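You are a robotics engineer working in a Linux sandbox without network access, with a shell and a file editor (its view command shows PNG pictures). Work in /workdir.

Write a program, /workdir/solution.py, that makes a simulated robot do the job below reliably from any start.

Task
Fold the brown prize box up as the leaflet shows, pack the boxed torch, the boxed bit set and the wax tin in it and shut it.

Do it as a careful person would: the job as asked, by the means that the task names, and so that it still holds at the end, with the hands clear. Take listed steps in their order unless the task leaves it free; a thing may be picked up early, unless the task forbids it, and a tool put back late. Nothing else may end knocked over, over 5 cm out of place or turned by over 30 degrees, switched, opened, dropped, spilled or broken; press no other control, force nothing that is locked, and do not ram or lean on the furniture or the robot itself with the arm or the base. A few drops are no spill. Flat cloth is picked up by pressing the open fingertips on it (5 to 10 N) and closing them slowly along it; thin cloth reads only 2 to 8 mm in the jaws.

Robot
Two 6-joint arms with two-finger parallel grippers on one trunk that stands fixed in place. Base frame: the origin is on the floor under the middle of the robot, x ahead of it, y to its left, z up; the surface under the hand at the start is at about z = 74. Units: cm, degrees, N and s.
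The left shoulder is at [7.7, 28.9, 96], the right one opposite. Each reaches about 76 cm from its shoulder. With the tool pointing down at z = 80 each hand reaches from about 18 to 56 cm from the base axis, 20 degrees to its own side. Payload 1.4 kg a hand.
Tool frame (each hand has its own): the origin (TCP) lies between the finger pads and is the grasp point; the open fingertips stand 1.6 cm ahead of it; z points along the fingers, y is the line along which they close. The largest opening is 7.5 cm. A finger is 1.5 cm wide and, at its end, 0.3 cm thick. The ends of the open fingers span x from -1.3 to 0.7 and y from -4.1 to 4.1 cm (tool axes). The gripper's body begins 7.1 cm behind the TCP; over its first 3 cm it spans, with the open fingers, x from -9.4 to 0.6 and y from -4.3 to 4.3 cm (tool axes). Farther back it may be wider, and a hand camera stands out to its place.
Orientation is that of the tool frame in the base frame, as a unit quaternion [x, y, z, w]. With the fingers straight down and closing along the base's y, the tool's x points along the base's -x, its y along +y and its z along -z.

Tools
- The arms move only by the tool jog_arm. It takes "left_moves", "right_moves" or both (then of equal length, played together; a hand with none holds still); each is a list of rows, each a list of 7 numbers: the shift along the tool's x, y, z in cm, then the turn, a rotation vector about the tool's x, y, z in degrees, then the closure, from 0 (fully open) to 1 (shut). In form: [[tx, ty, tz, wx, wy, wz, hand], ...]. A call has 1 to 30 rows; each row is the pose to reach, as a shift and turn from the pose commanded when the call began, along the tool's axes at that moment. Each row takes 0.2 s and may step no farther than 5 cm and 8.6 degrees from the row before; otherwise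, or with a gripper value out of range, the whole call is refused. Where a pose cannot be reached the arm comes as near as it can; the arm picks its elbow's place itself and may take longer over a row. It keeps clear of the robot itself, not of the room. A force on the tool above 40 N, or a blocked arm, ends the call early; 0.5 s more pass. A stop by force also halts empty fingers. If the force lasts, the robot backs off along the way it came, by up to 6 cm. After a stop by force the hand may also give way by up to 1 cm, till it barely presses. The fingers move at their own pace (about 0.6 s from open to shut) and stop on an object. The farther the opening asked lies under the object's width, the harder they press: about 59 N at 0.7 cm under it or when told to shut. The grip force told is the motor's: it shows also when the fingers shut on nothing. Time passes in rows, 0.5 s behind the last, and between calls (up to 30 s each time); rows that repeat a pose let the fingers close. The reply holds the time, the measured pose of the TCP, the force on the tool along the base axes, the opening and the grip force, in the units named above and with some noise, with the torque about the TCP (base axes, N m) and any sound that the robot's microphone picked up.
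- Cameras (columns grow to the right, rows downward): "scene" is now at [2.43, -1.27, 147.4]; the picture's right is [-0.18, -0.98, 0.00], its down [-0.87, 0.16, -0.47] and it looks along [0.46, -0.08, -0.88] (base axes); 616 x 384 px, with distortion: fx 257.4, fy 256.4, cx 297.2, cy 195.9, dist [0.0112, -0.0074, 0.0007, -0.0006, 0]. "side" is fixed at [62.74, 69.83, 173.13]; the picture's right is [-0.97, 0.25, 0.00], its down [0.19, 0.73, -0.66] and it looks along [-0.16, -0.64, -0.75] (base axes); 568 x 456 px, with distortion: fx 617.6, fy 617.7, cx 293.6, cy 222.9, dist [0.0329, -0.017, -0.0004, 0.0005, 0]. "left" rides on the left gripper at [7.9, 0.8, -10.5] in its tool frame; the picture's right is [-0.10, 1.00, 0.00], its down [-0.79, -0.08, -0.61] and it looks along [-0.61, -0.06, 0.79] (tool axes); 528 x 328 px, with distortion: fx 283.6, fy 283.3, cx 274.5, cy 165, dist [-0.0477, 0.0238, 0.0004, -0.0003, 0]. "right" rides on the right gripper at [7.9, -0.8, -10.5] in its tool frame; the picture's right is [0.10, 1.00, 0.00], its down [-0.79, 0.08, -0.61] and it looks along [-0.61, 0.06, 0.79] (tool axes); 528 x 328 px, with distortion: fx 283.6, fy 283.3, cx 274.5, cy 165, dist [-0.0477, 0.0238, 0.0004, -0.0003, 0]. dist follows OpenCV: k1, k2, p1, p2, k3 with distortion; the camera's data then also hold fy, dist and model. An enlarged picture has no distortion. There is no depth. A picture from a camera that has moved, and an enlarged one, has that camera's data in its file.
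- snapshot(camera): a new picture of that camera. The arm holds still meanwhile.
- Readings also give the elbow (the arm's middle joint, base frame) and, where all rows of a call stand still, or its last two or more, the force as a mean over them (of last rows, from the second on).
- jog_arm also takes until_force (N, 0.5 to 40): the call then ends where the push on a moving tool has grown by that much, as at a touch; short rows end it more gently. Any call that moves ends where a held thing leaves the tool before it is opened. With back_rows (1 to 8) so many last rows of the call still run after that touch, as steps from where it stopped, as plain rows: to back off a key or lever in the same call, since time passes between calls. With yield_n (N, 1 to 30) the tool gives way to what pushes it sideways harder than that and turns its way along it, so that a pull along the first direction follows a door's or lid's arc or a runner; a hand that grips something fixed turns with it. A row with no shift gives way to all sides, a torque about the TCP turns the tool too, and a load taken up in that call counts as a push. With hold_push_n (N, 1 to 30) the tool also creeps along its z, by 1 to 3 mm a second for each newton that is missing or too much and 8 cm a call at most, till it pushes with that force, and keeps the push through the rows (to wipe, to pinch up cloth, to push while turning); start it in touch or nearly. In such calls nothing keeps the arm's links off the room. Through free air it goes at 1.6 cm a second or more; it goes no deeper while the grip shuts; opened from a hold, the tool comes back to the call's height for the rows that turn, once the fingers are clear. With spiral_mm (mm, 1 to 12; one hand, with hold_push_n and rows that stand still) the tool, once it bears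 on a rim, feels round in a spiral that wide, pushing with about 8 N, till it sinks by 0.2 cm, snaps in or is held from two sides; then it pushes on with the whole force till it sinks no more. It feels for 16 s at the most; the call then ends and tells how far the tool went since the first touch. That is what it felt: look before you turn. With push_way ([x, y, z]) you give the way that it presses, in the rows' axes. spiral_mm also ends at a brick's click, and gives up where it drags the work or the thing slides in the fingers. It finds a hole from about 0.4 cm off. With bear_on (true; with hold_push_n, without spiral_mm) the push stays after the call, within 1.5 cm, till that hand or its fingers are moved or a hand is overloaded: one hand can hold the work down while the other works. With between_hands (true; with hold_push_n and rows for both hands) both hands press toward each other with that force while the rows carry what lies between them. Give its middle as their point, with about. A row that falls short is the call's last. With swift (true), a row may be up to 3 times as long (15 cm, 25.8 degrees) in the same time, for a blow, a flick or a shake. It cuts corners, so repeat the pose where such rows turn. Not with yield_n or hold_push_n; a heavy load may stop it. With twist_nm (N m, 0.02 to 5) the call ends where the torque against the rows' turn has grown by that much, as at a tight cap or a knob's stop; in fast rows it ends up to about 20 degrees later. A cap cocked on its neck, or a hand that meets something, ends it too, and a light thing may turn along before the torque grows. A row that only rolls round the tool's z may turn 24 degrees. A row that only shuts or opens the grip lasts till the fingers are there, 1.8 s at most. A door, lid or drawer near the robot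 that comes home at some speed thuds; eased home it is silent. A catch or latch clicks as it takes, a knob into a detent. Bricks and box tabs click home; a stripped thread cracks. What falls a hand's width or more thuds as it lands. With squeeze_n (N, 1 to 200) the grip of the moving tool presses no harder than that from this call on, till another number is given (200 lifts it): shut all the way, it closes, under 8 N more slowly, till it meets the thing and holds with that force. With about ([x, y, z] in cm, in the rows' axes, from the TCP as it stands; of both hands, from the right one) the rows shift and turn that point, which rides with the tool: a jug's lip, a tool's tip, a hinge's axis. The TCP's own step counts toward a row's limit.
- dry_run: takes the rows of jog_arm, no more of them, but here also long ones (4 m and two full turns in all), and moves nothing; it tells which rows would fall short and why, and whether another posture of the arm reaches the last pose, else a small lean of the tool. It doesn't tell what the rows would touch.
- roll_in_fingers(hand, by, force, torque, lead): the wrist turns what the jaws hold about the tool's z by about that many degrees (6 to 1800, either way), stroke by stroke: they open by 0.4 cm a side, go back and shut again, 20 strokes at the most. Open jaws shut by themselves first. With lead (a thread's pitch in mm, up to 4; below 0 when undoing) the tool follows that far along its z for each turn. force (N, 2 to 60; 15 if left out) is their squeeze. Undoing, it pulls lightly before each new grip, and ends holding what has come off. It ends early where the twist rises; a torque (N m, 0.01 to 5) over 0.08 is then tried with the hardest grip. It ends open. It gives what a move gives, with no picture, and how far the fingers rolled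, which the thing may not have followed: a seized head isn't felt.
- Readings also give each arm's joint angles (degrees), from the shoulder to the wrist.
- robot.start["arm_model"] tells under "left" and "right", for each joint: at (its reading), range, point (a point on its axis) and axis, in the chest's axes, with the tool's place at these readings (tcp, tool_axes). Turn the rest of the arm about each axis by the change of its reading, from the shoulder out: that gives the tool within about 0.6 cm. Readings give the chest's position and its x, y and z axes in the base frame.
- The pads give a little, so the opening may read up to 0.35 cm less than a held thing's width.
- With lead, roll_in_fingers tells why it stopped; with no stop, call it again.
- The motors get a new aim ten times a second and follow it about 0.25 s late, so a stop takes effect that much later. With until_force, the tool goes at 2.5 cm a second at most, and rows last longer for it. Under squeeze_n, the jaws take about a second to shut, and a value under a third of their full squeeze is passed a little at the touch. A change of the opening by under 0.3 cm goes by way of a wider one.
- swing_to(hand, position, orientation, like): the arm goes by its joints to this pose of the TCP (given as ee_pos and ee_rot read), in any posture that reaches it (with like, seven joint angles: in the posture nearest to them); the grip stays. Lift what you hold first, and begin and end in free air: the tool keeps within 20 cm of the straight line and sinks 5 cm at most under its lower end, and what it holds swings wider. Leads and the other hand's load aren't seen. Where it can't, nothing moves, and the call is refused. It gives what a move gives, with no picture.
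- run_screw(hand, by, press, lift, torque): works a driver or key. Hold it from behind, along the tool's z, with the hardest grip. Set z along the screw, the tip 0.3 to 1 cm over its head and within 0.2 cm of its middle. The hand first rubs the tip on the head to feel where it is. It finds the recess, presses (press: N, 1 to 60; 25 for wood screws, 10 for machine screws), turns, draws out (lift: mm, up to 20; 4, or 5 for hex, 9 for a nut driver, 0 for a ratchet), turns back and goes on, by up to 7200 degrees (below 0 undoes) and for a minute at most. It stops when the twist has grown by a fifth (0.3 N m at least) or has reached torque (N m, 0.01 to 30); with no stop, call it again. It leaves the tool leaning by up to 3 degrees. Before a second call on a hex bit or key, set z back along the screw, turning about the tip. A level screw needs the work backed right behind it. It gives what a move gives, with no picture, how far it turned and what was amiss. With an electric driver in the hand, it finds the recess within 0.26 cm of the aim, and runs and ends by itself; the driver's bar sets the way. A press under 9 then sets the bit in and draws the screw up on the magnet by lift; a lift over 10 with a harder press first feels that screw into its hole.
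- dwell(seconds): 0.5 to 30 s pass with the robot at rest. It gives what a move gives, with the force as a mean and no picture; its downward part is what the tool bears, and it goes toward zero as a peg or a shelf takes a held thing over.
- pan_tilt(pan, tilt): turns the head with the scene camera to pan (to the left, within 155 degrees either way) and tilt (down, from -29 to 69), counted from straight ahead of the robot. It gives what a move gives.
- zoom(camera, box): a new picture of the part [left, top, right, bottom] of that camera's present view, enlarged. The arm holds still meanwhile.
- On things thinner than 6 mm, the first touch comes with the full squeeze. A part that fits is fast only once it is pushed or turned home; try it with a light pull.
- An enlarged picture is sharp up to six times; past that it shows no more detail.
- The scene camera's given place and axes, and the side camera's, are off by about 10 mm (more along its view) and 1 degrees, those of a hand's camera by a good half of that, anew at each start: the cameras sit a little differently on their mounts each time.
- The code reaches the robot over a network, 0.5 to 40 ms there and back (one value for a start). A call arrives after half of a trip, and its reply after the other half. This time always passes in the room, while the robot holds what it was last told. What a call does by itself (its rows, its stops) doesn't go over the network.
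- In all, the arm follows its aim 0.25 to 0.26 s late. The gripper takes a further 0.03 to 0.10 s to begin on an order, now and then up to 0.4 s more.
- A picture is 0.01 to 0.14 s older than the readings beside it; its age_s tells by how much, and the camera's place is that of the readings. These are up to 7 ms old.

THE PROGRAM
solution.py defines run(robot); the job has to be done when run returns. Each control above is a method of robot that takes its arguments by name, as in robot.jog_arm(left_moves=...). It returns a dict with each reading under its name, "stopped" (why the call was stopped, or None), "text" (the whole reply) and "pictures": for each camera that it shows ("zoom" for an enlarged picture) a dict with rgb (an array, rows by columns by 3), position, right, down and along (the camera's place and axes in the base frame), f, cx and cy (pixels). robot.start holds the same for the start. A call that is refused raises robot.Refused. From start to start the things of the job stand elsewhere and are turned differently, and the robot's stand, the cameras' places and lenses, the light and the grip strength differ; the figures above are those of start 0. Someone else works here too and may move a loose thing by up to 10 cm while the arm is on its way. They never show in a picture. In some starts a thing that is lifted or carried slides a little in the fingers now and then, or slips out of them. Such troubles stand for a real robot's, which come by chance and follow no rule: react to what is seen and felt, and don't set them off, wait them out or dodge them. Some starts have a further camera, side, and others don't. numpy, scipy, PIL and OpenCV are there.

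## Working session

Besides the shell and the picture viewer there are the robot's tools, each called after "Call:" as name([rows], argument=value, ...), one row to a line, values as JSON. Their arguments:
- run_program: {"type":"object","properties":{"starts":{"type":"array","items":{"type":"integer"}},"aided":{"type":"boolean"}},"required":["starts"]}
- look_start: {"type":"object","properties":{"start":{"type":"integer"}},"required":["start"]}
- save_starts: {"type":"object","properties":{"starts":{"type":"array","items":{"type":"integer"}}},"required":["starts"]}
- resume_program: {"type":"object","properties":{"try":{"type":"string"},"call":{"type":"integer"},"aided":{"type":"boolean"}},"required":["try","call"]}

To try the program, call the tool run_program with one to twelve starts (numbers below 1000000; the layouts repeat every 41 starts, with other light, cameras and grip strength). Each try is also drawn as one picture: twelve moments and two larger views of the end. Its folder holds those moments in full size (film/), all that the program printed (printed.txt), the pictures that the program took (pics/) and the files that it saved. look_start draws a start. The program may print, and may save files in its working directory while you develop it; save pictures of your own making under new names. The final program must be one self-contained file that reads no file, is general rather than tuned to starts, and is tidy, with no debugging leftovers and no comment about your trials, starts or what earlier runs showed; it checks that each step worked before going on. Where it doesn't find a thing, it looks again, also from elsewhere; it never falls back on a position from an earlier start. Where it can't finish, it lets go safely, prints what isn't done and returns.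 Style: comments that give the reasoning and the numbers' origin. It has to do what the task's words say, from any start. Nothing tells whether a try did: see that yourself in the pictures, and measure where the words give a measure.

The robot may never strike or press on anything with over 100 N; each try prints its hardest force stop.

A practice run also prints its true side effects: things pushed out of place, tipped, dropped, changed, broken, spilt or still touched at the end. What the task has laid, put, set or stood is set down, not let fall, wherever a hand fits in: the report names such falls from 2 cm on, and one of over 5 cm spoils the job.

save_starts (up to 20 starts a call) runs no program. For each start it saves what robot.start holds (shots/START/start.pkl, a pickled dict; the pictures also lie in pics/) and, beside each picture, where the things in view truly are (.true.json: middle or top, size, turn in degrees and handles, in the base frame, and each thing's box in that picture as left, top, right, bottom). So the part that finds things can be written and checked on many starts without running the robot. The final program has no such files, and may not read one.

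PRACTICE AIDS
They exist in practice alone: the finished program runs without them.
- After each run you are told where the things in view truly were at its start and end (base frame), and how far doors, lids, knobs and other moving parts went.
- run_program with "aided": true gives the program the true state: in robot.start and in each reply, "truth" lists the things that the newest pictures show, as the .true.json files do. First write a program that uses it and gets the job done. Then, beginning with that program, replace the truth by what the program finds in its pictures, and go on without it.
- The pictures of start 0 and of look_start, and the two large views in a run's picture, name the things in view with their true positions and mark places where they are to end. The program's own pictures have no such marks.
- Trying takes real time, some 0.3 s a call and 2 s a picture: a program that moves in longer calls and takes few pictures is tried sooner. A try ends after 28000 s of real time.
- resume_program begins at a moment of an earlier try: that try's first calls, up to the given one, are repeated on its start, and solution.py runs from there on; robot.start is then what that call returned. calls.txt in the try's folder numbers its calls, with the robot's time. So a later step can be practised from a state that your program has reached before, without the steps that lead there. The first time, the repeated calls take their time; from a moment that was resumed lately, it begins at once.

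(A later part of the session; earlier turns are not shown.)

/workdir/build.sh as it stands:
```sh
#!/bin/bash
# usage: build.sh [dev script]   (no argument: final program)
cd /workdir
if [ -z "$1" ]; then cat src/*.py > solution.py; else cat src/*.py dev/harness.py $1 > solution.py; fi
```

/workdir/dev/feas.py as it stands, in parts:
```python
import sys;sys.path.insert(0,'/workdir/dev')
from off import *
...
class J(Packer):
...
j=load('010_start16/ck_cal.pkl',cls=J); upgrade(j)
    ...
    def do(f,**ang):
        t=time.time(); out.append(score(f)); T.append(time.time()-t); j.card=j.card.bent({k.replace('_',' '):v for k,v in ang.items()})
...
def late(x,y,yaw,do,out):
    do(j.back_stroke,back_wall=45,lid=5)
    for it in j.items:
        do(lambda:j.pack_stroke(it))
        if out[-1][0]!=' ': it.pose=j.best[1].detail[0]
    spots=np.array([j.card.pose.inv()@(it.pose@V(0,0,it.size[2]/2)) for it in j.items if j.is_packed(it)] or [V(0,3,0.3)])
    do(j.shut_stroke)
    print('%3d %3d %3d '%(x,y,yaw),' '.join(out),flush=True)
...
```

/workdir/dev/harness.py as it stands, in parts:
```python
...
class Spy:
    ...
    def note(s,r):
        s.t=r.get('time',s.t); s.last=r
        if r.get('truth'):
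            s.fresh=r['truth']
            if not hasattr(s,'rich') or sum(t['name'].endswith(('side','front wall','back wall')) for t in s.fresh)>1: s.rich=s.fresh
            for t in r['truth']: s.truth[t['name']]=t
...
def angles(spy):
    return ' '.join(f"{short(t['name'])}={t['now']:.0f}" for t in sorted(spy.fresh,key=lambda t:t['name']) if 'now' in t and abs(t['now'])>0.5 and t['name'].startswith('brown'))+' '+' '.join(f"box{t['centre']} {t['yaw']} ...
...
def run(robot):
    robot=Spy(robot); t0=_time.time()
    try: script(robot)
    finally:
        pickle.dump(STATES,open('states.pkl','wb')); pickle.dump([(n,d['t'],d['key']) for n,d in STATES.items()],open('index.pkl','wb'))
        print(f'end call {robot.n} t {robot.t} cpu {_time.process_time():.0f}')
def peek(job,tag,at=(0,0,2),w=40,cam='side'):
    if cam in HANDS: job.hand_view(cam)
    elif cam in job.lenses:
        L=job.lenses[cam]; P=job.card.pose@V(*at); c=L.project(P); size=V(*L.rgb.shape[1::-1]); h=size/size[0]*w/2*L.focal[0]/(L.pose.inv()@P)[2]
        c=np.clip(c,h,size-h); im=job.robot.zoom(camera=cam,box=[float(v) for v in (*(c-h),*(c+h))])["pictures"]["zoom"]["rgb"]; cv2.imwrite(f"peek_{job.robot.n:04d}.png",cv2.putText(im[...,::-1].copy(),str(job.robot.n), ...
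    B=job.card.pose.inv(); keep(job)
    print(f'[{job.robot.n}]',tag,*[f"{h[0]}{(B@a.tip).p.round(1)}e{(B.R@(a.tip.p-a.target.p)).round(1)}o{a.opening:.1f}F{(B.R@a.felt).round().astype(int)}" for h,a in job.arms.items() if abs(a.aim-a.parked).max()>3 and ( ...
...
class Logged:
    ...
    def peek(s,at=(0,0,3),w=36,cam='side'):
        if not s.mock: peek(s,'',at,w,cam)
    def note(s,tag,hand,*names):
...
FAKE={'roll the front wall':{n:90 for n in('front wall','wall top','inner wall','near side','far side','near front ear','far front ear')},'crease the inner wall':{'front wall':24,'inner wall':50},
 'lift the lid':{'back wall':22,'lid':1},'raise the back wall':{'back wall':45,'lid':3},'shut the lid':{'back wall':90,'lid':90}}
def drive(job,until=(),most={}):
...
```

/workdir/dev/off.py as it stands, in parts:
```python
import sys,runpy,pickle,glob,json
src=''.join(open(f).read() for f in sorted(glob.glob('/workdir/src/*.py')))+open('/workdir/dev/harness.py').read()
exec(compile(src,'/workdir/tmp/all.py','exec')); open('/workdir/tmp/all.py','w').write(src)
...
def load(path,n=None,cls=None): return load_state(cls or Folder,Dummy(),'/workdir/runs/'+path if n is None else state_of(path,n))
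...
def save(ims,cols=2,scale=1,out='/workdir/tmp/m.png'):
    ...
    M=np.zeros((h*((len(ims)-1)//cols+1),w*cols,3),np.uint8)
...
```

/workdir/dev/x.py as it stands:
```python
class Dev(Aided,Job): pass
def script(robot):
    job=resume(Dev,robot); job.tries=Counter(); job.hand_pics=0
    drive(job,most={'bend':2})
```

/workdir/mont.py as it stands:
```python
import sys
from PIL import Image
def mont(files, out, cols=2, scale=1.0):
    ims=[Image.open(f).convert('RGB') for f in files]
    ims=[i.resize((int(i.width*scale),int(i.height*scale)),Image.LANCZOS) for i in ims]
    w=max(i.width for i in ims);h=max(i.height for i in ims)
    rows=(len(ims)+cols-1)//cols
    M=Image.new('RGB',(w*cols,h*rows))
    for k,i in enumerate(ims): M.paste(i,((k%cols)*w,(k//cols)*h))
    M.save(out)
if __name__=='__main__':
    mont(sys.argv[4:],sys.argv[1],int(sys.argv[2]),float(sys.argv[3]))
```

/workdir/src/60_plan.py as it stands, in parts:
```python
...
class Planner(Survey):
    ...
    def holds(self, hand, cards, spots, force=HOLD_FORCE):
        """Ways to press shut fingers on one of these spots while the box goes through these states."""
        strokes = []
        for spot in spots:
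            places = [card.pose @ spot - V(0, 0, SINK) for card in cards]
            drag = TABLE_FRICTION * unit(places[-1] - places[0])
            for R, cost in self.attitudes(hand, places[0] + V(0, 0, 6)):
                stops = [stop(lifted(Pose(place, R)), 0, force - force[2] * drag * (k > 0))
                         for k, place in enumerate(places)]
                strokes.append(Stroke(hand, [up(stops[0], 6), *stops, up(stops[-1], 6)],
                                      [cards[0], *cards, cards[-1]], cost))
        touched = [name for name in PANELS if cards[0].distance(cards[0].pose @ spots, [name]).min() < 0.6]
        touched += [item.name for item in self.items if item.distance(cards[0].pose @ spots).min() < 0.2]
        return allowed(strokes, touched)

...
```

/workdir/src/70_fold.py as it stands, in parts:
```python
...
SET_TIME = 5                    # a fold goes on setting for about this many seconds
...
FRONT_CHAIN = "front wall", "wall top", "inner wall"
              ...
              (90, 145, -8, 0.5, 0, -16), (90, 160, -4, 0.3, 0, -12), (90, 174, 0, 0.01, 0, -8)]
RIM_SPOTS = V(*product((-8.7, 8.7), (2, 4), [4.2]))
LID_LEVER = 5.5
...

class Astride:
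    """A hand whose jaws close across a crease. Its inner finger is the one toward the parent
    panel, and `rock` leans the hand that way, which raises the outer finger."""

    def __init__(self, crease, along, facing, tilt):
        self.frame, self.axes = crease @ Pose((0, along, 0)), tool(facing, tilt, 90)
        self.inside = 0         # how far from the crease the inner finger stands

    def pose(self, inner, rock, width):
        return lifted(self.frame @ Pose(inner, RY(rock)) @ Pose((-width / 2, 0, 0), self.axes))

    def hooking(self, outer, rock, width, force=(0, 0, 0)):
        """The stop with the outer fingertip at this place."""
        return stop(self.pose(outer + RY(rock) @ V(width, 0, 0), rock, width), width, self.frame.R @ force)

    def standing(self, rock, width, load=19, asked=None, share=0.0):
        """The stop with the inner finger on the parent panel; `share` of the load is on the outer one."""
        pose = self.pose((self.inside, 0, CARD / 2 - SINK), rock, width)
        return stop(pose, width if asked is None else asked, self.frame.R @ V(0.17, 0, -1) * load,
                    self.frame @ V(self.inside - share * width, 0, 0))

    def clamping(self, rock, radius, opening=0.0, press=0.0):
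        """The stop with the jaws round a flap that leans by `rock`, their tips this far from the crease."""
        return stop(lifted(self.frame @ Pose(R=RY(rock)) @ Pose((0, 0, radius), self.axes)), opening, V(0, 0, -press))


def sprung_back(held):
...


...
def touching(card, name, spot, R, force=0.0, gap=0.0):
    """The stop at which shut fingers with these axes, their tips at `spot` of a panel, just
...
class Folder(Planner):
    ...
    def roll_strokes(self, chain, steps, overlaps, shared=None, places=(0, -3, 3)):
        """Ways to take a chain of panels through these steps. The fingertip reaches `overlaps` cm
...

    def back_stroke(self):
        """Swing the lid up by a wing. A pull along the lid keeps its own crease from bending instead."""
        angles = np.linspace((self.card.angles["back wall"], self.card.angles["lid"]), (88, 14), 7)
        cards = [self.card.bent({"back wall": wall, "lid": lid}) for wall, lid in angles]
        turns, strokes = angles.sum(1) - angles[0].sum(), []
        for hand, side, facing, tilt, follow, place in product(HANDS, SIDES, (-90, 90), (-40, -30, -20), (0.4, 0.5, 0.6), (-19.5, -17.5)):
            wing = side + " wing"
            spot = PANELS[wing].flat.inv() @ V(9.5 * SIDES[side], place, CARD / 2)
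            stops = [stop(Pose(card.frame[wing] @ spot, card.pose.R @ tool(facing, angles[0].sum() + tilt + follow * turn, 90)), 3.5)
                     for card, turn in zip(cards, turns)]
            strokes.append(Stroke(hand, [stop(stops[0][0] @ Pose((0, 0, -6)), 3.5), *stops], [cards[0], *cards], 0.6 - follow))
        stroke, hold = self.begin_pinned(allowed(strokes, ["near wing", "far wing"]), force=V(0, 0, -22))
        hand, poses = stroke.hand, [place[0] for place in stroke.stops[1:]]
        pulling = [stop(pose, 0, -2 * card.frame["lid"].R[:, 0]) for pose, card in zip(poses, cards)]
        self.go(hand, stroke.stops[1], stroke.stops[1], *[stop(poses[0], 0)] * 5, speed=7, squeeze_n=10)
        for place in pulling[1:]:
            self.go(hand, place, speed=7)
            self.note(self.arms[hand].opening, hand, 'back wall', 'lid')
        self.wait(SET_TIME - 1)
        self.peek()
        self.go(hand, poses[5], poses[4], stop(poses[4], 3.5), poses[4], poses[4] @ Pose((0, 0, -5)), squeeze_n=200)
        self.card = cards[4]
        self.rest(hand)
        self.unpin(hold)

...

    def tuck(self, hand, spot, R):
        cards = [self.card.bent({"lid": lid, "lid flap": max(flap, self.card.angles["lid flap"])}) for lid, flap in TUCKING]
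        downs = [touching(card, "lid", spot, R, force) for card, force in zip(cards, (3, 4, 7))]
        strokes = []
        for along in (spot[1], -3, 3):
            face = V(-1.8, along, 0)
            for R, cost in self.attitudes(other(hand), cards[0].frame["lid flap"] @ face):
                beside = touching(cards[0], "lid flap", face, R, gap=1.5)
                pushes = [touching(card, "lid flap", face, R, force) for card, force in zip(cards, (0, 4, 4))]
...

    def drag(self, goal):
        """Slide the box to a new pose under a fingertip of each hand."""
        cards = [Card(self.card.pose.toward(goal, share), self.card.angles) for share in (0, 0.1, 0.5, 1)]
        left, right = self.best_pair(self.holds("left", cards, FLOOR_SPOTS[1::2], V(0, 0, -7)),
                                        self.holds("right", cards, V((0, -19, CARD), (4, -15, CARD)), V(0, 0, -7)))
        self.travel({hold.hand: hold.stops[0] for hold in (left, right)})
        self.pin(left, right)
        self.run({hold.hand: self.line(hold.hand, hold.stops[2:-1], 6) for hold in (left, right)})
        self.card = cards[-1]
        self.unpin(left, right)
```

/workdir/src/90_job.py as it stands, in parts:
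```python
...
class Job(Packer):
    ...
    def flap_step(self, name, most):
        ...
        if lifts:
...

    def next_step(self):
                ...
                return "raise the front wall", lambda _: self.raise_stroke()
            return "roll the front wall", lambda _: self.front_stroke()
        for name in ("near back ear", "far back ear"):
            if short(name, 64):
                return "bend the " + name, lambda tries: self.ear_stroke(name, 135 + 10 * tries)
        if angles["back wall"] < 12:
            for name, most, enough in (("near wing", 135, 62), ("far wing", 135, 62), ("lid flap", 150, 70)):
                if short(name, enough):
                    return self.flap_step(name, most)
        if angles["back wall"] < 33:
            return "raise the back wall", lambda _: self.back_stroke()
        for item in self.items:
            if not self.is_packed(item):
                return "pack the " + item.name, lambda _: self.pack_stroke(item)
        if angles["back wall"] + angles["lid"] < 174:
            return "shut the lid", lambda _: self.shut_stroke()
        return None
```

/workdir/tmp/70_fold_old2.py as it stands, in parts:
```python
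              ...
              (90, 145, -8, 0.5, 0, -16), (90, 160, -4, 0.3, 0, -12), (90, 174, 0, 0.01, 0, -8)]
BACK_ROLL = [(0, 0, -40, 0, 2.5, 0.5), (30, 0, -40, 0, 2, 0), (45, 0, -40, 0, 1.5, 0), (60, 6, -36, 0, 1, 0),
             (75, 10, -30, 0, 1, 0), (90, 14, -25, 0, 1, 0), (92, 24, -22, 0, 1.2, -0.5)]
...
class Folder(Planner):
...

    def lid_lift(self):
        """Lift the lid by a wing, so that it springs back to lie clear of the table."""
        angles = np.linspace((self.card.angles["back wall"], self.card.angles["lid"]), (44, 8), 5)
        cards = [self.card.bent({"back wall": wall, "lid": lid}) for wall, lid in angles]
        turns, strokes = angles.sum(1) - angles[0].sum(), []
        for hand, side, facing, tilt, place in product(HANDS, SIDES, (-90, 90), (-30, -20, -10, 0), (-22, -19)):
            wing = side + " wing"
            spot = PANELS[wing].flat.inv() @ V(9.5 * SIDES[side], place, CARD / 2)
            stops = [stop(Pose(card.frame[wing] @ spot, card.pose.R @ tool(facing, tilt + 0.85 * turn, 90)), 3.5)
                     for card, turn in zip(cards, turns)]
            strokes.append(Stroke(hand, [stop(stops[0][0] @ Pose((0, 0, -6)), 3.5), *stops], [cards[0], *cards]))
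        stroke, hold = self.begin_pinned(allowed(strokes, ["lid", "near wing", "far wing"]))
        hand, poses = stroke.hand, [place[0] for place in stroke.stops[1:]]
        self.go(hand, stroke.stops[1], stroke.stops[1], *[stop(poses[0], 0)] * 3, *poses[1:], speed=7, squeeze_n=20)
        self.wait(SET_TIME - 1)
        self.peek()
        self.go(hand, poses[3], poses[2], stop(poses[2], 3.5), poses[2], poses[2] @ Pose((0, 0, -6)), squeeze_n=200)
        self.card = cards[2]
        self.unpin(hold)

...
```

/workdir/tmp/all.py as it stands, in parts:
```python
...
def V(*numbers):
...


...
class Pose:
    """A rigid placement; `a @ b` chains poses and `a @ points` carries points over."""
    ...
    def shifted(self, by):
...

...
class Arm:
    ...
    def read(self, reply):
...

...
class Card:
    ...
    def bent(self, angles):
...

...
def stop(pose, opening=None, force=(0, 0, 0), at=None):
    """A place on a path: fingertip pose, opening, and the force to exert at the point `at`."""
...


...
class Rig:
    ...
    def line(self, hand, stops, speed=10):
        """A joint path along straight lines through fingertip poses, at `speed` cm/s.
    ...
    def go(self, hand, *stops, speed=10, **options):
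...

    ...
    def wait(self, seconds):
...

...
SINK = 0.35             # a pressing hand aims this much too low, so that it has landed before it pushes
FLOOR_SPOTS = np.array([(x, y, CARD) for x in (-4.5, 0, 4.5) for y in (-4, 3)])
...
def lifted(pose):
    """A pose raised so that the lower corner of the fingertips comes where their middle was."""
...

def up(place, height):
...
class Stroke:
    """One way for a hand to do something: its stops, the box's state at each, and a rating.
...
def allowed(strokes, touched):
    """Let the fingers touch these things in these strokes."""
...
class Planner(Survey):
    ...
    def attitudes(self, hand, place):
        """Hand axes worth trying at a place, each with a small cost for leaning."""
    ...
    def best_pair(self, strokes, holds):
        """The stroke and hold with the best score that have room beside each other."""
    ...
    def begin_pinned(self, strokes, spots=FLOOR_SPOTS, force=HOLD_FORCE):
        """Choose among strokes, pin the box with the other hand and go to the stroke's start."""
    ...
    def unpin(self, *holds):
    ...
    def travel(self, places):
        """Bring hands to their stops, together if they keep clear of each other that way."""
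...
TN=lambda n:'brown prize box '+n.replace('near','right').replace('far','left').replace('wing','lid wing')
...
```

```bash
cd /workdir; python - <<'E'
p='src/70_fold.py'; s=open(p).read(); old=open('tmp/70_fold_old2.py').read()
lift=old[old.index('    def lid_lift(self):'):old.index('    def back_stroke(self):')].replace('(44, 8)','(50, 6)')
a=s.index('    def back_stroke(self):'); b=s.index('    def tuck(self')
s=s[:a]+lift+'''    def push_lid(self, steps, pin_spots):
        """Push the lid over from behind. The fingertip works its way down toward the lid's crease,
        because a push from higher up would bend that crease instead of the back wall's."""
        begun = self.card.angles["back wall"], self.card.angles["lid"]
        steps = [(*begun, 0.5, 0)] + [step for step in steps if sum(step[:2]) > sum(begun) + 5]
        cards = [self.card.bent({"back wall": wall, "lid": lid}) for wall, lid, *_ in steps]
        strokes = []
        for along, first in product((0, -4, 4), (12.5,) if sum(begun) < 50 else (7, 10)):
            spots = [V(-np.interp(wall + lid, (max(sum(begun), 55), 104), (first, LID_LEVER)), along, 0)
                     for wall, lid, *_ in steps]
            for R, cost in self.attitudes("right", cards[0].frame["lid"] @ spots[0]):
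                sweep = [stop(touching(card, "lid", spot, R)[0], 0, card.pose.R @ V(0, *step[2:]))
                         for card, spot, step in zip(cards, spots, steps)]
                behind = stop(sweep[0][0].shifted(self.card.pose.R @ V(0, -2.2, 0)), 0)
                standoff = np.linalg.norm(sweep[0][0].p - cards[0].frame["lid"] @ spots[0])
                strokes.append(Stroke("right", [up(behind, 1), behind, *sweep, up(sweep[-1], 3)], [cards[0]] * 2 + cards + cards[-1:],
                                      cost + standoff / 20 + first / 50 + abs(along) / 40, (spots[-1], R)))
        stroke, hold = self.begin_pinned(allowed(strokes, ["lid", "lid flap"]), pin_spots)
        self.go(stroke.hand, stroke.stops[1])
        for place in stroke.stops[2:-1]:
            self.go(stroke.hand, place, speed=5)
            self.note('', stroke.hand, 'back wall', 'lid', 'near wing')
        return stroke, hold

    def back_stroke(self):
        stroke, hold = self.push_lid(BACK_RAISE, FLOOR_SPOTS)
        self.wait(SET_TIME - 1)
        self.peek()
        self.card = self.card.bent({"back wall": sprung_back(90), "lid": sprung_back(38)})
        self.go(stroke.hand, stroke.stops[-4][0], stroke.stops[-5][0], touching(self.card, "lid", V(-11, 0, 0), stroke.detail[1], gap=2))
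        self.unpin(hold)

    def shut_stroke(self):
        stroke, hold = self.push_lid(BACK_RAISE + SHUTTING, RIM_SPOTS)
        self.peek(w=26)
        self.card = stroke.cards[-1]
        self.go(hold.hand, up(hold.stops[-2], 0), hold.stops[-2][0] @ Pose((0, 0, -3)))
        self.tuck(stroke.hand, *stroke.detail)

'''+s[b:]
a=s.index('RIM_SPOTS = '); b=s.index('class Astride')
s=s[:a]+'''RIM_SPOTS = V(*product((-5, 0, 5), [7.2], [4.4]))
LID_LEVER = 4.5
BACK_RAISE = [(33, 7, 0.7, 0.3), (45, 15, 0.8, 0), (56, 26, 1.1, -0.7), (68, 36, 1.7, -2), (80, 38, 2, -1.3), (91, 38, 2.6, -0.6)]
SHUTTING = [(91, 48, 2.4, -1.8), (90, 58, 2, -3)]
TUCKING = [(67, 0), (68, 108), (79, 102)]


'''+s[b:]
open(p,'w').write(s)
p='src/90_job.py'; s=open(p).read()
s=s.replace('''                    return self.flap_step(name, most)\n''','''                    return self.flap_step(name, most)\n            return "lift the lid", lambda _: self.lid_lift()\n''')
open(p,'w').write(s)
p='dev/feas.py'; s=open(p).read()
s=s.replace("do(j.back_stroke,back_wall=45,lid=5)","do(j.lid_lift,back_wall=20,lid=0); do(j.back_stroke,back_wall=50,lid=16)")
open(p,'w').write(s)
p='dev/harness.py'; s=open(p).read()
s=s.replace("{'back wall':45,'lid':3}","{'back wall':50,'lid':16}")
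open(p,'w').write(s)
E
python dev/why.py "j.top=3; put(38,-12,0,back_wall=20); print(score(j.back_stroke)); put(38,-12,0,back_wall=50,lid=16); print(score(j.shut_stroke))" | cut -c1-170; LATE=1 python dev/feas.py 38,-12,0 38,-5,0 34,-5,0 42,-5,0
```

```text
strokes left 0 ok 0
strokes right 415 ok 0
   [ -0. -27.   1.] [-0.1 -0.3  1. ] [-1.   0.2 -0.1] 0.57 [('body', (-0.4, 2, 8)), ('room', (-0.2, 1, ''))]
   [  4. -27.   1.] [-0.1 -0.3  1. ] [-1.   0.2 -0.1] 0.67 [('body', (-0.4, 2, 8)), ('room', (-0.1, 0, ''))]
   [ -4. -28.  -1.] [0. 0. 1.] [-0.1  1.   0. ] 0.72 [('body', (-0.4, 2, 8)), ('room', (0.2, 1, ''))]
holds left 562 ok 0
   [-4.  3.  0.] [-0.3  0.5  0.8] [-0.9 -0.  -0.4] 0.12 [('fing', (-0.5, 6, 'lid flap')), ('body', (-0.2, 6, 6))]
holds right 848 ok 0
   [4. 3. 0.] [-0.4  0.5  0.8] [-0.9 -0.2 -0.3] 0.12 [('fing', (-0.4, 6, 'lid flap')), ('body', (-0.2, 6, 6))]
  xx
strokes left 0 ok 0
strokes right 842 ok 217
   [  0. -18.  12.] [-0.  -0.8  0.6] [-0.5 -0.5 -0.7] 0.46 []
   [  0. -18.  12.] [-0.  -0.8  0.6] [-0.8 -0.3 -0.4] 0.43 []
   [ -4. -18.  12.] [-0.  -0.8  0.6] [-0.5 -0.5 -0.7] 0.56 []
holds left 386 ok 117
   [-5.  7.  4.] [0.  0.8 0.6] [ 0.6  0.5 -0.6] 0.17 []
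holds right 426 ok 60
   [5. 7. 4.] [-0.5  0.5  0.6] [-0.7  0.  -0.7] 0.17 []
r  6
               ns   fs  nfe  ffe  pre roll  nbe  fbe   nW   fW flap lift back  tor  bit  tin shut
 38 -12   0  r  9   xx l 10 l  7 l  5 r  6
 38  -5   0  r  9   xx l  7 l 10 l 10 r  6
 34  -5   0  r  9   xx l  6 l 10 l 10 r  6
 42  -5   0  r  7   xx l  8 l  8 l  8 r  6
[2.  9.1 0.8 1.3 2.  4.4]
```

```bash
cd /workdir; python - <<'E'
p='src/70_fold.py'; s=open(p).read()
a=s.index('    def push_lid(self'); b=s.index('    def drag(self, goal):')
s=s[:a]+'''    def back_stroke(self):
        stroke, hold = self.begin_pinned(self.roll_strokes(BACK_CHAIN, BACK_ROLL, [1.5, 1.5, 2.5] + [10.5] * 3))
        for place in stroke.stops[1:-1]:
            self.go(stroke.hand, place, speed=6)
            self.note('', stroke.hand, *BACK_CHAIN)
        self.wait(SET_TIME - 1)
        self.peek()
        eased = stroke.stops[-4][0]             # ease the lid back to where it stands by itself
        self.go(stroke.hand, stroke.stops[-3], stop(eased), eased.shifted(self.card.pose.R @ V(0, -3, 0)), speed=6)
        self.card = self.card.bent({"back wall": sprung_back(90), "lid": sprung_back(25)})
        self.unpin(hold)

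    def shut_stroke(self):
        strokes = self.roll_strokes(BACK_CHAIN, LID_ROLL, [5] + [10] * (len(LID_ROLL) - 1), len(LID_ROLL) - 4)
        stroke, hold = self.begin_pinned(strokes, RIM_SPOTS, self.card.pose.R @ V(0, -3, -12))
        hand, downs = stroke.hand, stroke.stops[-5:-1]
        for place in stroke.stops[1:-5]:
            self.go(hand, place, speed=5)
            self.note('', hand, *BACK_CHAIN, 'near wing')
        self.peek(w=26)
        self.card = stroke.cards[-6]
        self.go(hold.hand, up(hold.stops[-2], 0), hold.stops[-2][0] @ Pose((0, 0, -3)))
        cards = [card.bent({"lid flap": flap}) for card, flap in zip(stroke.cards[-5:], (self.card.angles["lid flap"], 108, 102))]
        tucks, mate = [], hold.hand
        for along in (0, -3, 3):
            face = V(-1.8, along, 0)
            for R, cost in self.attitudes(mate, cards[0].frame["lid flap"] @ face):
                beside = touching(cards[0], "lid flap", face, R, gap=1.5)
                pushes = [touching(card, "lid flap", face, R, force) for card, force in zip(cards, (0, 4, 4))]
                standoff = np.linalg.norm(pushes[1][0].p - cards[1].frame["lid flap"] @ face)
                tucks.append(Stroke(mate, [up(beside, 1), beside, *pushes], cards[:1] * 2 + cards, cost + standoff / 3))
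        tuck, _ = self.best_pair(allowed(tucks, ["lid", "lid flap", *FRONT_CHAIN]), allowed([Stroke(hand, downs[:3], cards)], BACK_CHAIN))
        self.travel({mate: tuck.stops[1]})
        self.go(hand, downs[0], speed=3)
        for down, push in zip(downs, tuck.stops[2:]):
            self.run({hand: self.line(hand, [down], 3), mate: self.line(mate, [push], 3)})
            self.peek(w=26)
        self.go(hand, downs[-1], speed=2)
        self.peek(w=26)
        self.go(mate, push[0].shifted(self.card.pose.R @ V(0, 3, 1.5)), speed=4)
        self.peek(w=26)
        top = stop(lifted(Pose(self.card.pose @ V(0, 5.3, 4.4 - SINK), push[0].R)), 0, V(0, 0, -15))
        self.go(mate, up(push, 5)[0].shifted(self.card.pose.R @ V(0, 3, 0)), up(top, 5), up(top, 0), top, speed=6)
        self.go(hand, stroke.stops[-1])
        self.wait(SET_TIME)
        self.peek(w=26)
        self.go(mate, up(top, 0), up(top, 4), speed=2)
        self.peek(w=26)
        self.card = stroke.cards[-1]

'''+s[b:]
a=s.index('BACK_ROLL = '); b=s.index('class Astride')
s=s[:a]+'''BACK_CHAIN = "back wall", "lid"
BACK_ROLL = [(0, 0, -22, 0, 0.5, 0.3), (33, 7, -25, 0, 1, 0.3), (45, 15, -35, 0, 1, 0), (55, 24, -50, 0, 1.3, -0.7),
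             (72, 24, -45, 0, 2, 0), (91, 24, -40, 0, 3, 0)]
LID_ROLL = [(0, 0, -42, 0, 0.5, 0), (62, 20, -50, 0, 1.3, -0.5), (77, 26, -45, 0, 2, 0), (91, 34, -40, 0, 2.8, -0.4),
            (91, 46, -34, 0, 2.4, -1.8), (90, 58, -28, 0, 2, -3), (90, 67, -24, 0, 1.5, -3.5), (90, 68, -24, 0, 4, -6),
            (90, 79, -20, 0, 4, -8), (90, 88, -20, 0, 3, -14)]
RIM_SPOTS = V(*product((-5, 0, 5), [7.0], [4.4]))


'''+s[b:]
open(p,'w').write(s)
E
sed -i 's/back_wall=50,lid=16/back_wall=50,lid=8/' dev/feas.py; sed -i "s/{'back wall':50,'lid':16}/{'back wall':50,'lid':8}/" dev/harness.py
LATE=1 python dev/feas.py 38,-12,-3 38,-5,0 34,-5,0 42,-5,0;  ./build.sh dev/x.py; python dev/mock0.py 16 62 407 2>&1 | tail -3 | cut -c1-220
```

```text
               ns   fs  nfe  ffe  pre roll  nbe  fbe   nW   fW flap lift back  tor  bit  tin shut
 38 -12  -3  r  9   xx l  8 l  7 l  8 r  6
 38  -5   0  r  9   xx l  7 l 10 l 10 r  6
 34  -5   0  r  9   xx l  6 l 10 l  8 r  6
 42  -5   0  r  7   xx l  8 l  8 l  8 r  6
[1.9 9.3 0.8 1.4 1.8 3.7]
DONE
end call 464 t 112.70000000000002 cpu 18
mock ok 112.70000000000002 57Traceback (most recent call last):
  File "<stdin>", line 54, in <module>
ValueError: substring not found
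```

```bash
cd /workdir; ls /tmp/bash_jobs.$UID/$(ls -t /tmp/bash_jobs.$UID | sed -n 2p); grep -l "BACK_CHAIN" -r /tmp/bash_jobs.$UID 2>/dev/null | head
```

```text
26da6d480d21
```

```bash
cd /workdir; cat > tmp/ed.py <<'E'
"""usage: with ed('src/x.py') as f: f.rep(a,b); f.between(a,b,new)  -- failures are reported, the rest is still written"""
class ed:
    def __init__(s,p): s.p='/workdir/'+p; s.s=open(s.p).read()
    def __enter__(s): return s
    def __exit__(s,*a): open(s.p,'w').write(s.s)
    def rep(s,a,b):
        if a not in s.s: print('MISSING',s.p,a[:70])
        s.s=s.s.replace(a,b)
    def between(s,a,b,new):
        i=s.s.find(a); k=len(s.s) if b is None else s.s.find(b,i+1)
        if i<0 or k<0: print('MISSING',s.p,a[:50] if i<0 else b[:50]); open('/workdir/tmp/lost.txt','w').write(new); return
        s.s=s.s[:i]+new+s.s[k:]
E
PYTHONPATH=tmp python - <<'E'
from ed import ed
with ed('src/70_fold.py') as f:
  f.between('    def push_lid(self','    def drag(self, goal):','''    def back_stroke(self):
        stroke, hold = self.begin_pinned(self.roll_strokes(BACK_CHAIN, BACK_ROLL, [1.5, 1.5, 2.5] + [10.5] * 3))
        for place in stroke.stops[1:-1]:
            self.go(stroke.hand, place, speed=6)
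            self.note('', stroke.hand, *BACK_CHAIN)
        self.wait(SET_TIME - 1)
        self.peek()
        eased = stroke.stops[-4][0]             # ease the lid back to where it stands by itself
        self.go(stroke.hand, stroke.stops[-3], stop(eased), eased.shifted(self.card.pose.R @ V(0, -3, 0)), speed=6)
        self.card = self.card.bent({"back wall": sprung_back(90), "lid": sprung_back(25)})
        self.unpin(hold)

    def shut_stroke(self):
        strokes = self.roll_strokes(BACK_CHAIN, LID_ROLL, [5] + [10] * (len(LID_ROLL) - 1), len(LID_ROLL) - 4)
        stroke, hold = self.begin_pinned(strokes, RIM_SPOTS, self.card.pose.R @ V(0, -3, -12))
        hand, downs = stroke.hand, stroke.stops[-5:-1]
        for place in stroke.stops[1:-5]:
            self.go(hand, place, speed=5)
            self.note('', hand, *BACK_CHAIN, 'near wing')
        self.peek(w=26)
        self.card = stroke.cards[-6]
        self.go(hold.hand, up(hold.stops[-2], 0), hold.stops[-2][0] @ Pose((0, 0, -3)))
        cards = [card.bent({"lid flap": flap}) for card, flap in zip(stroke.cards[-5:], (self.card.angles["lid flap"], 108, 102))]
        tucks, mate = [], hold.hand
        for along in (0, -3, 3):
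            face = V(-1.8, along, 0)
            for R, cost in self.attitudes(mate, cards[0].frame["lid flap"] @ face):
                beside = touching(cards[0], "lid flap", face, R, gap=1.5)
                pushes = [touching(card, "lid flap", face, R, force) for card, force in zip(cards, (0, 4, 4))]
                standoff = np.linalg.norm(pushes[1][0].p - cards[1].frame["lid flap"] @ face)
                tucks.append(Stroke(mate, [up(beside, 1), beside, *pushes], cards[:1] * 2 + cards, cost + standoff / 3))
        tuck, _ = self.best_pair(allowed(tucks, ["lid", "lid flap", *FRONT_CHAIN]), allowed([Stroke(hand, downs[:3], cards)], BACK_CHAIN))
        self.travel({mate: tuck.stops[1]})
        self.go(hand, downs[0], speed=3)
        for down, push in zip(downs, tuck.stops[2:]):
            self.run({hand: self.line(hand, [down], 3), mate: self.line(mate, [push], 3)})
            self.peek(w=26)
        self.go(hand, downs[-1], speed=2)
        self.peek(w=26)
        self.go(mate, push[0].shifted(self.card.pose.R @ V(0, 3, 1.5)), speed=4)
        self.peek(w=26)
        top = stop(lifted(Pose(self.card.pose @ V(0, 5.3, 4.4 - SINK), push[0].R)), 0, V(0, 0, -15))
        self.go(mate, up(push, 5)[0].shifted(self.card.pose.R @ V(0, 3, 0)), up(top, 5), up(top, 0), top, speed=6)
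        self.go(hand, stroke.stops[-1])
        self.wait(SET_TIME)
        self.peek(w=26)
        self.go(mate, up(top, 0), up(top, 4), speed=2)
        self.peek(w=26)
        self.card = stroke.cards[-1]

''')
  f.between('RIM_SPOTS = ','class Astride','''BACK_CHAIN = "back wall", "lid"
BACK_ROLL = [(0, 0, -22, 0, 0.5, 0.3), (33, 7, -25, 0, 1, 0.3), (45, 15, -35, 0, 1, 0), (55, 24, -50, 0, 1.3, -0.7),
             (72, 24, -45, 0, 2, 0), (91, 24, -40, 0, 3, 0)]
LID_ROLL = [(0, 0, -42, 0, 0.5, 0), (62, 20, -50, 0, 1.3, -0.5), (77, 26, -45, 0, 2, 0), (91, 34, -40, 0, 2.8, -0.4),
            (91, 46, -34, 0, 2.4, -1.8), (90, 58, -28, 0, 2, -3), (90, 67, -24, 0, 1.5, -3.5), (90, 68, -24, 0, 4, -6),
            (90, 79, -20, 0, 4, -8), (90, 88, -20, 0, 3, -14)]
RIM_SPOTS = V(*product((-5, 0, 5), [7.0], [4.4]))


''')
E
LATE=1 python dev/feas.py 38,-12,-3 38,-5,0 34,-5,0 42,-5,0;  ./build.sh dev/x.py; python dev/mock0.py 16 62 407 2>&1 | tail -3 | cut -c1-220
```

```text
               ns   fs  nfe  ffe  pre roll  nbe  fbe   nW   fW flap lift back  tor  bit  tin shut
 38 -12  -3  r  9   xx l  8 l  7 l  8 r  8
 38  -5   0  r  9 r  0 l  7 l 10 l 10 r  8
 34  -5   0  r  9 r  0 l  6 l 10 l  8 r  8
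 42  -5   0  r  7 r  1 l  8 l  8 l  8 r  8
[2.  4.4 0.9 1.4 1.8 2.5]
DONE
end call 477 t 138.4 cpu 14
mock ok 138.4 70
```

```bash
cd /workdir; python dev/why.py "j.top=4; put(38,-12,-3,back_wall=20); print(score(j.back_stroke)); put(38,-5,0,back_wall=20); print(score(j.back_stroke))" | cut -c1-170 | grep -A7 "strokes right"
```

```text
strokes right 54 ok 0
   [ -3. -27.   5.] [ 0.3 -0.4  0.9] [-0.9 -0.1  0.3] 0.23 [('body', (-0.1, 5, 14)), ('fing', (-0.1, 5, 'far wing'))]
   [  0. -27.   5.] [ 0.2 -0.4  0.9] [-1.  -0.1  0.2] 0.10 [('room', (-0.3, 1, ''))]
   [  3. -27.   5.] [ 0.2 -0.4  0.9] [-1.  -0.1  0.2] 0.12 [('room', (-0.3, 1, ''))]
   [ -3. -27.   5.] [ 0.2 -0.4  0.9] [-1.  -0.1  0.2] 0.12 [('room', (-0.3, 1, '')), ('body', (0.9, 5, 14))]
holds left 562 ok 3
   [0. 3. 0.] [-0.4  0.4  0.8] [-0.9 -0.1 -0.4] 0.12 [('fing', (0.2, 5, 'wall top'))]
holds right 848 ok 3
--
strokes right 54 ok 19
   [ -0. -27.   5.] [-0.  -0.4  0.9] [-1.  0.  0.] 0.00 []
   [  3. -27.   5.] [-0.  -0.4  0.9] [-1.  0.  0.] 0.03 []
   [ -3. -27.   5.] [-0.  -0.4  0.9] [-1.  0.  0.] 0.03 []
   [ -0. -27.   5.] [-0.2 -0.4  0.9] [-1.   0.1 -0.2] 0.10 []
holds left 763 ok 2
   [4. 3. 0.] [-0.4  0.4  0.8] [-0.9 -0.2 -0.4] 0.12 [('fing', (0.2, 5, 'inner wall')), ('body', (0.6, 1, 0))]
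holds right 852 ok 2
```

```bash
cd /workdir; PYTHONPATH=tmp python - <<'E'
from ed import ed
with ed('src/60_plan.py') as f: f.rep("[cards[0], *cards, cards[-1]], cost))","[cards[0], *cards, cards[0]], cost))")
with ed('src/70_fold.py') as f: f.rep("BACK_ROLL = [(0, 0, -22,","BACK_ROLL = [(0, 0, -14,"); f.rep("(33, 7, -25,","(33, 7, -22,")
E
LATE=1 python dev/feas.py 38,-12,-3 38,-5,0;  ./build.sh dev/x.py; python dev/mock0.py 16 62 407 2>&1 | tail -12 | grep -v "^$" | cut -c1-120
```

```text
               ns   fs  nfe  ffe  pre roll  nbe  fbe   nW   fW flap lift back  tor  bit  tin shut
 38 -12  -3  r  9 r  4 l  8 l  7 l  8 r  9
 38  -5   0  r  9 r  6 l  7 l 10 l 10 r  9
[1.8 4.2 0.8 1.3 1.5 0.9]
lift lid <0.94 r[  9 -19]z[ 0 -5] l[-4  3]z[-3  1]> 
raise back wall <0.54 r[  0 -27]z[ 0 -2] l[0 3]z[-4  4]> :-0,0e0.3,-0.6 :-0,0e0.5,0.3 :-0,0e0.7,0.8 :-0,0e0.6,0.9 :-0,0e
pack boxed torch <0.85 l[13 32]z[-3  0]> grip 0.0
pack boxed bit set <0.85 l[-11  26]z[-2 -1]> grip 0.0
pack wax tin <0.75 l[-2 33]z[0 0]> grip 0.0
shut lid <0.94 r[  0 -19]z[ 0 -7] l[-5  7]z[0 3]> :-0,0,76e0.2,-0.5 :-0,0,76e0.4,0.4 :-0,0,76e0.5,-0.3 :-0,0,76e0.6,0.5 
DONE
end call 477 t 136.8 cpu 12
mock ok 136.8 70
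```

Call:
resume_program(try="runs/062_start16", call=407, aided=true)

```text
start 16: the program ran to its end; ended at 970 s after 98 calls; force stops 0; side effects: none; picture: runs/064_start16/film.png
truly, at the start (base frame, cm): brown prize box middle [40.1, -11.9, 74.1], turned -177.0 degrees; boxed torch middle [54.6, 19.0, 75.3], turned -179.0 degrees; brown prize box inside top [40.1, -12.1, 74.3], turned -177.0 degrees; boxed bit set middle [30.2, 15.0, 75.0], turned -155.0 degrees; wax tin middle [40.4, 21.6, 75.0], turned 174.0 degrees; brown prize box right side middle [29.4, -12.4, 74.1], turned to 0.0 degrees (shut 90.0, open 0.0); brown prize box right front ear middle [29.0, -2.5, 74.1], turned to -0.0 degrees (shut 90.0, open 0.0); brown prize box right back ear middle [29.8, -22.0, 74.1], turned to 0.0 degrees (shut 90.0, open 0.0); brown prize box front wall middle [39.7, -2.2, 74.1], turned to -0.0 degrees (shut 90.0, open 0.0); steel ball middle [37.3, 32.0, 75.9], turned -90.0 degrees; brown prize box wall top middle [39.5, 0.2, 74.1], turned to 0.0 degrees (shut 90.0, open 0.0); brown prize box inner wall middle [39.4, 2.5, 74.1], turned to 0.0 degrees (shut 90.0, open 0.0); steel ball middle [37.3, 36.0, 75.9], turned -90.0 degrees; brown prize box back wall middle [40.5, -21.6, 74.1], turned to -0.0 degrees (shut 90.0, open 0.0); teal cell middle [41.5, 33.8, 75.7], turned -90.0 degrees; thumb nut middle [30.2, 39.5, 74.6], turned -90.0 degrees
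truly, at the end (base frame, cm): brown prize box middle [39.2, -8.1, 74.1], turned 175.0 degrees; boxed torch middle [34.1, -9.5, 75.6], turned 85.0 degrees; brown prize box inside top [39.1, -8.3, 74.3], turned 175.0 degrees; boxed bit set middle [42.0, -7.9, 75.3], turned 145.0 degrees; wax tin middle [38.3, -12.7, 75.3], turned 145.0 degrees; brown prize box lid flap middle [38.1, -21.4, 91.7], turned to 76.5 degrees (shut 90.0, open 0.0); thumb nut middle [30.2, 39.5, 74.6], turned -90.0 degrees; brown prize box right lid wing middle [29.7, -18.6, 84.8], turned to 76.1 degrees (shut 90.0, open 0.0); thumb nut middle [30.2, 45.5, 74.6], turned -90.0 degrees; steel ball middle [37.3, 36.0, 75.9], turned -90.0 degrees; steel ball middle [37.3, 40.0, 75.9], turned -90.0 degrees; steel ball middle [37.3, 32.0, 75.9], turned -90.0 degrees; steel ball middle [37.3, 44.0, 75.9], turned -90.0 degrees; brown prize box lid middle [38.1, -20.6, 84.1], turned to 23.9 degrees (shut 90.0, open 0.0); teal cell middle [41.5, 33.8, 75.7], turned -90.0 degrees; teal cell middle [41.5, 42.2, 75.7], turned -90.0 degrees
truly, parts that move: brown prize box right side turns from 90 (shut) to 0 (open) degrees: 0 at the start, 0 to 88.8 on the way, 88.7 at the end; brown prize box right front ear turns from 90 (shut) to 0 (open) degrees: -0 at the start, -0 to 91 on the way, 89.5 at the end; brown prize box right back ear turns from 90 (shut) to 0 (open) degrees: 0 at the start, 0 to 90.7 on the way, 88.7 at the end; brown prize box front wall turns from 90 (shut) to 0 (open) degrees: -0 at the start, -0 to 90.7 on the way, 89.3 at the end; brown prize box wall top turns from 90 (shut) to 0 (open) degrees: 0 at the start, 0 to 85.7 on the way, 85.4 at the end; brown prize box inner wall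 turns from 90 (shut) to 0 (open) degrees: 0 at the start, 0 to 93.6 on the way, 93.5 at the end; brown prize box back wall turns from 90 (shut) to 0 (open) degrees: -0 at the start, -0 to 90.7 on the way, 81.1 at the end; brown prize box right lid wing turns from 90 (shut) to 0 (open) degrees: 76.4 at the start, 76.1 to 76.4 on the way, 76.1 at the end
raise back wall <0.52 r[  0 -27]z[ 0 -2] l[0 3]z[-4  4]> :18,-1e0.0,-0.0 :18,-1e0.1,-0.1 :18,7e0.1,-0.1 :18,10e-0.2,0.0 :60,7e-0.3,-0.3 :79,7e0.0,-0.2 :91,17e-0.3,-0.2 [429]  r[-0.3 -6.6  7.7]e[-0.3 -0.3 -0.2]o0.0F[ 0  5 -3] (39.0,-11.3,-4.2) bw=91 l=17 nbe=90 fbe=90
[433 859s] (37.9,-11.5,-2.4) bw=51 l=5 nbe=90 fbe=86
pack boxed torch <0.85 l[13 31]z[-3  0]> [436]  l[13.4 31.2  6.5]e[ 0.1 -0.  -0. ]o5.3F[0 0 0] (38.9,-11.4,-4.2) 
grip 3.17
[440]  l[-4.9 -1.3  6.5]e[-0.   0.2 -0.3]o3.2F[-1  0  1] (38.9,-11.2,-4.3) bw=44 nbe=85
[444 879s] (37.9,-11.5,-2.5) bw=44 nbe=85
pack boxed bit set <0.85 r[-11  25]z[-2 -1]> [453]  r[-10.8  25.1   6.5]e[-0.1 -0.3 -0. ]o6.4F[0 0 1] (38.9,-11.2,-4.3) 
grip 4.14
[457]  r[2.3 0.8 6.6]e[-0.3 -0.3 -0.3]o4.1F[ 0 -1  2] (38.9,-11.2,-4.3) 
[461 901s] (37.9,-11.5,-2.5) 
pack wax tin <0.75 l[-1 32]z[0 0]> [464]  l[-0.9 32.6  6.3]e[ 0.1  0.1 -0.1]o6.9F[ 0 -1 -2] (38.9,-11.2,-4.3) 
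grip 4.56
[468]  l[-0.4 -4.6  7. ]e[-0.1  0.1 -0.1]o4.6F[-1  1  2] (38.9,-11.2,-4.3) 
[472 922s] (37.9,-11.5,-2.6) 
shut lid <0.49 r[ -3 -21]z[ 2 -7] l[-5  7]z[0 3]> :44,5,76e-0.0,-0.1 :46,5,76e-0.0,0.1 :69,8,76e0.2,-0.2 :88,8,76e0.2,-0.2 :91,31,76e-0.3,-0.1 :91,44,76e-0.3,-0.1 :91,45,76e-0.7,0.4 [483]  l[-5.3  6.9  4.2]e[-0.3 -0.1  0. ]o0.0F[  0  -4 -13] r[-3.2 -4.8  7.1]e[-0.2 -0.7  0.4]o0.0F[ -1   6 -10] (38.9,-11.3,-4.3) bw=91 l=45 nbe=90 fbe=90
<0.84 l[-3  8]z[0 3] r[-3 -4]z[ 2 -4]> [489]  l[-3.   6.9  8.6]e[-0.   0.1 -0. ]o0.0F[ 0 -1 -2] r[-3.3 -3.9  7.1]e[-0.3 -0.1  0.9]o0.0F[ -1   4 -10] (39.0,-10.4,-6.2) l=45 nbe=90 fbe=90
[491]  l[-2.6  5.6  7.8]e[ 0.4 -0.5 -0. ]o0.0F[ 0 -4 -2] r[-3.3 -3.7  7.1]e[-0.3 -0.   0.9]o0.0F[ -1   7 -13] (39.0,-10.4,-6.4) l=45 lf=92 nbe=90 fbe=90
[493]  l[-2.5  4.9  6.2]e[ 0.5 -1.8  1. ]o0.0F[ 0 -1 -1] r[-3.3 -3.7  7. ]e[-0.3 -0.2  1.6]o0.0F[ -2   8 -19] (39.0,-10.4,-6.4) l=45 lf=107 nbe=91 fbe=90
[495]  l[-2.5  4.9  6.2]e[ 0.5 -1.8  1. ]o0.0F[ 0 -1 -1] r[-3.3 -3.7  6.8]e[-0.3 -0.4  2.1]o0.0F[ -2   9 -28] (39.0,-10.4,-6.4) l=45 lf=107 nbe=91 fbe=90
[497]  l[-3.4  9.5  6.5]e[-0.4 -0.2 -0.2]o0.0F[0 1 1] r[-3.3 -3.7  6.8]e[-0.3 -0.4  2.1]o0.0F[ -2   9 -28] (39.0,-10.3,-6.5) l=45 nbe=91 fbe=90
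[501]  r[-3.1 -3.4  9.6]e[-0.1 -0.1 -0.1]o0.0F[0 0 0] (39.1,-8.7,-7.7) bw=81 l=31 nbe=89 fbe=90
[503]  l[0.  5.5 7.6]e[ 0.   0.2 -0.5]o0.0F[0 1 3] r[-3.1 -3.4  9.6]e[-0.1 -0.  -0.1]o0.0F[0 0 0] (39.1,-8.7,-7.7) bw=81 l=31 nbe=89 fbe=90
[505 970s] (38.0,-8.4,-3.4) bw=81 l=24 nbe=89 fbe=90
HALT shut the lid
end call 505 t 969.5 cpu 13
```

```bash
cd /workdir; ls runs/064*/peek*; python mont.py tmp/m.png 2 1 runs/064*/peek_0483.png runs/064*/peek_0497.png
```

```text
runs/064_start16/peek_0413.png
runs/064_start16/peek_0429.png
runs/064_start16/peek_0483.png
runs/064_start16/peek_0489.png
runs/064_start16/peek_0491.png
runs/064_start16/peek_0493.png
runs/064_start16/peek_0495.png
runs/064_start16/peek_0497.png
runs/064_start16/peek_0501.png
runs/064_start16/peek_0503.png
```

View /workdir/tmp/m.png

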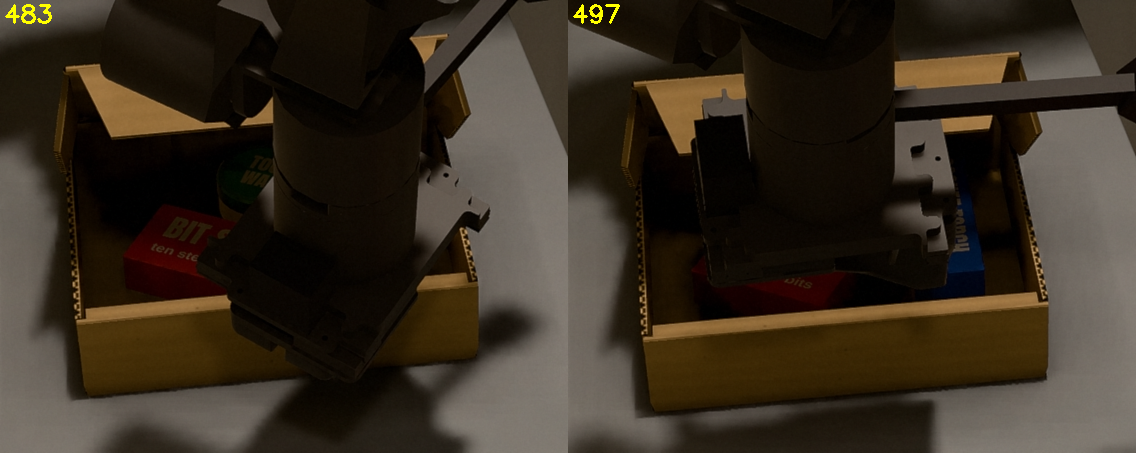

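```bash
cd /workdir; ls runs/064*/film/ runs/064*/view*| tr '\n' ' '; cat > tmp/a.py <<'E'
import sys;sys.path.insert(0,'/workdir/dev')
from off import *
S=pickle.load(open('runs/064_start16/states.pkl','rb'))
last=None
for n,d in S.items():
    T=d['truth']; r=[T[TN(k)]['now'] for k in('back wall','lid','near back ear','far back ear','near side','far side')]+[T['brown prize box']['tilt']]
    if r!=last and n>425: print(n,d['t'],r)
    last=r
v=pickle.load(open('runs/064_start16/view_0505.pkl','rb'))
save([v['rgb'],cv2.imread('runs/064_start16/peek_0503.png')[...,::-1]])
E
python tmp/a.py
```

```text
runs/064_start16/view_0417.pkl runs/064_start16/view_0433.pkl runs/064_start16/view_0436.pkl runs/064_start16/view_0440.pkl runs/064_start16/view_0444.pkl runs/064_start16/view_0453.pkl runs/064_start16/view_0457.pkl runs/064_start16/view_0461.pkl runs/064_start16/view_0464.pkl runs/064_start16/view_0468.pkl runs/064_start16/view_0472.pkl runs/064_start16/view_0505.pkl  runs/064_start16/film/: 00_796s.png 01_796s.png 02_838s.png 03_838s.png 04_838s.png 05_886s.png 06_886s.png 07_933s.png 08_933s.png 09_933s.png 10_970s.png 11_970s.png 426 844.6 [79.2, 7.1, 88.5, 88.5, 88.7, 88.7, 0]
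427 845.8 [90.7, 16.9, 90.1, 90.1, 88.7, 88.7, 0]
430 852.4 [51.5, 5.8, 90.1, 85.7, 88.7, 88.7, 0]
431 854.8 [51.3, 5.8, 90.1, 85.7, 88.7, 88.7, 0]
432 859.0 [51.3, 4.9, 90.1, 85.7, 88.7, 88.7, 0]
439 871.2 [44.1, 4.9, 84.7, 84.7, 88.7, 88.7, 0]
476 931.2 [44.1, 4.9, 84.7, 84.7, 88.8, 88.8, 0]
477 932.5 [46.4, 5.2, 85.0, 84.7, 88.8, 88.8, 0]
478 934.7 [69.4, 8.1, 87.6, 84.7, 88.8, 88.8, 0]
479 935.8 [87.6, 8.0, 89.3, 89.3, 88.8, 88.8, 0]
480 936.9 [90.7, 30.6, 90.1, 90.1, 88.8, 88.8, 0]
481 937.9 [90.7, 44.2, 90.1, 90.1, 88.8, 88.8, 0]
482 938.8 [90.7, 45.3, 90.2, 90.2, 88.8, 88.8, 0]
484 940.6 [90.7, 45.2, 90.2, 90.2, 88.8, 88.8, 0]
487 944.0 [90.7, 45.3, 90.1, 90.1, 88.8, 88.8, 0]
488 945.2 [90.6, 45.2, 90.1, 90.1, 88.8, 88.8, 0]
490 946.2 [90.7, 45.2, 90.1, 90.1, 88.8, 88.8, 0]
492 947.9 [90.7, 45.4, 90.6, 90.2, 88.7, 88.8, 0]
498 954.6 [90.7, 45.5, 90.7, 90.2, 88.6, 88.7, 0]
499 956.0 [80.8, 31.2, 88.7, 90.2, 88.7, 88.7, 0]
500 961.5 [81.1, 31.3, 88.7, 90.2, 88.7, 88.7, 0]
504 969.5 [81.1, 23.9, 88.7, 90.2, 88.7, 88.7, 0]
```

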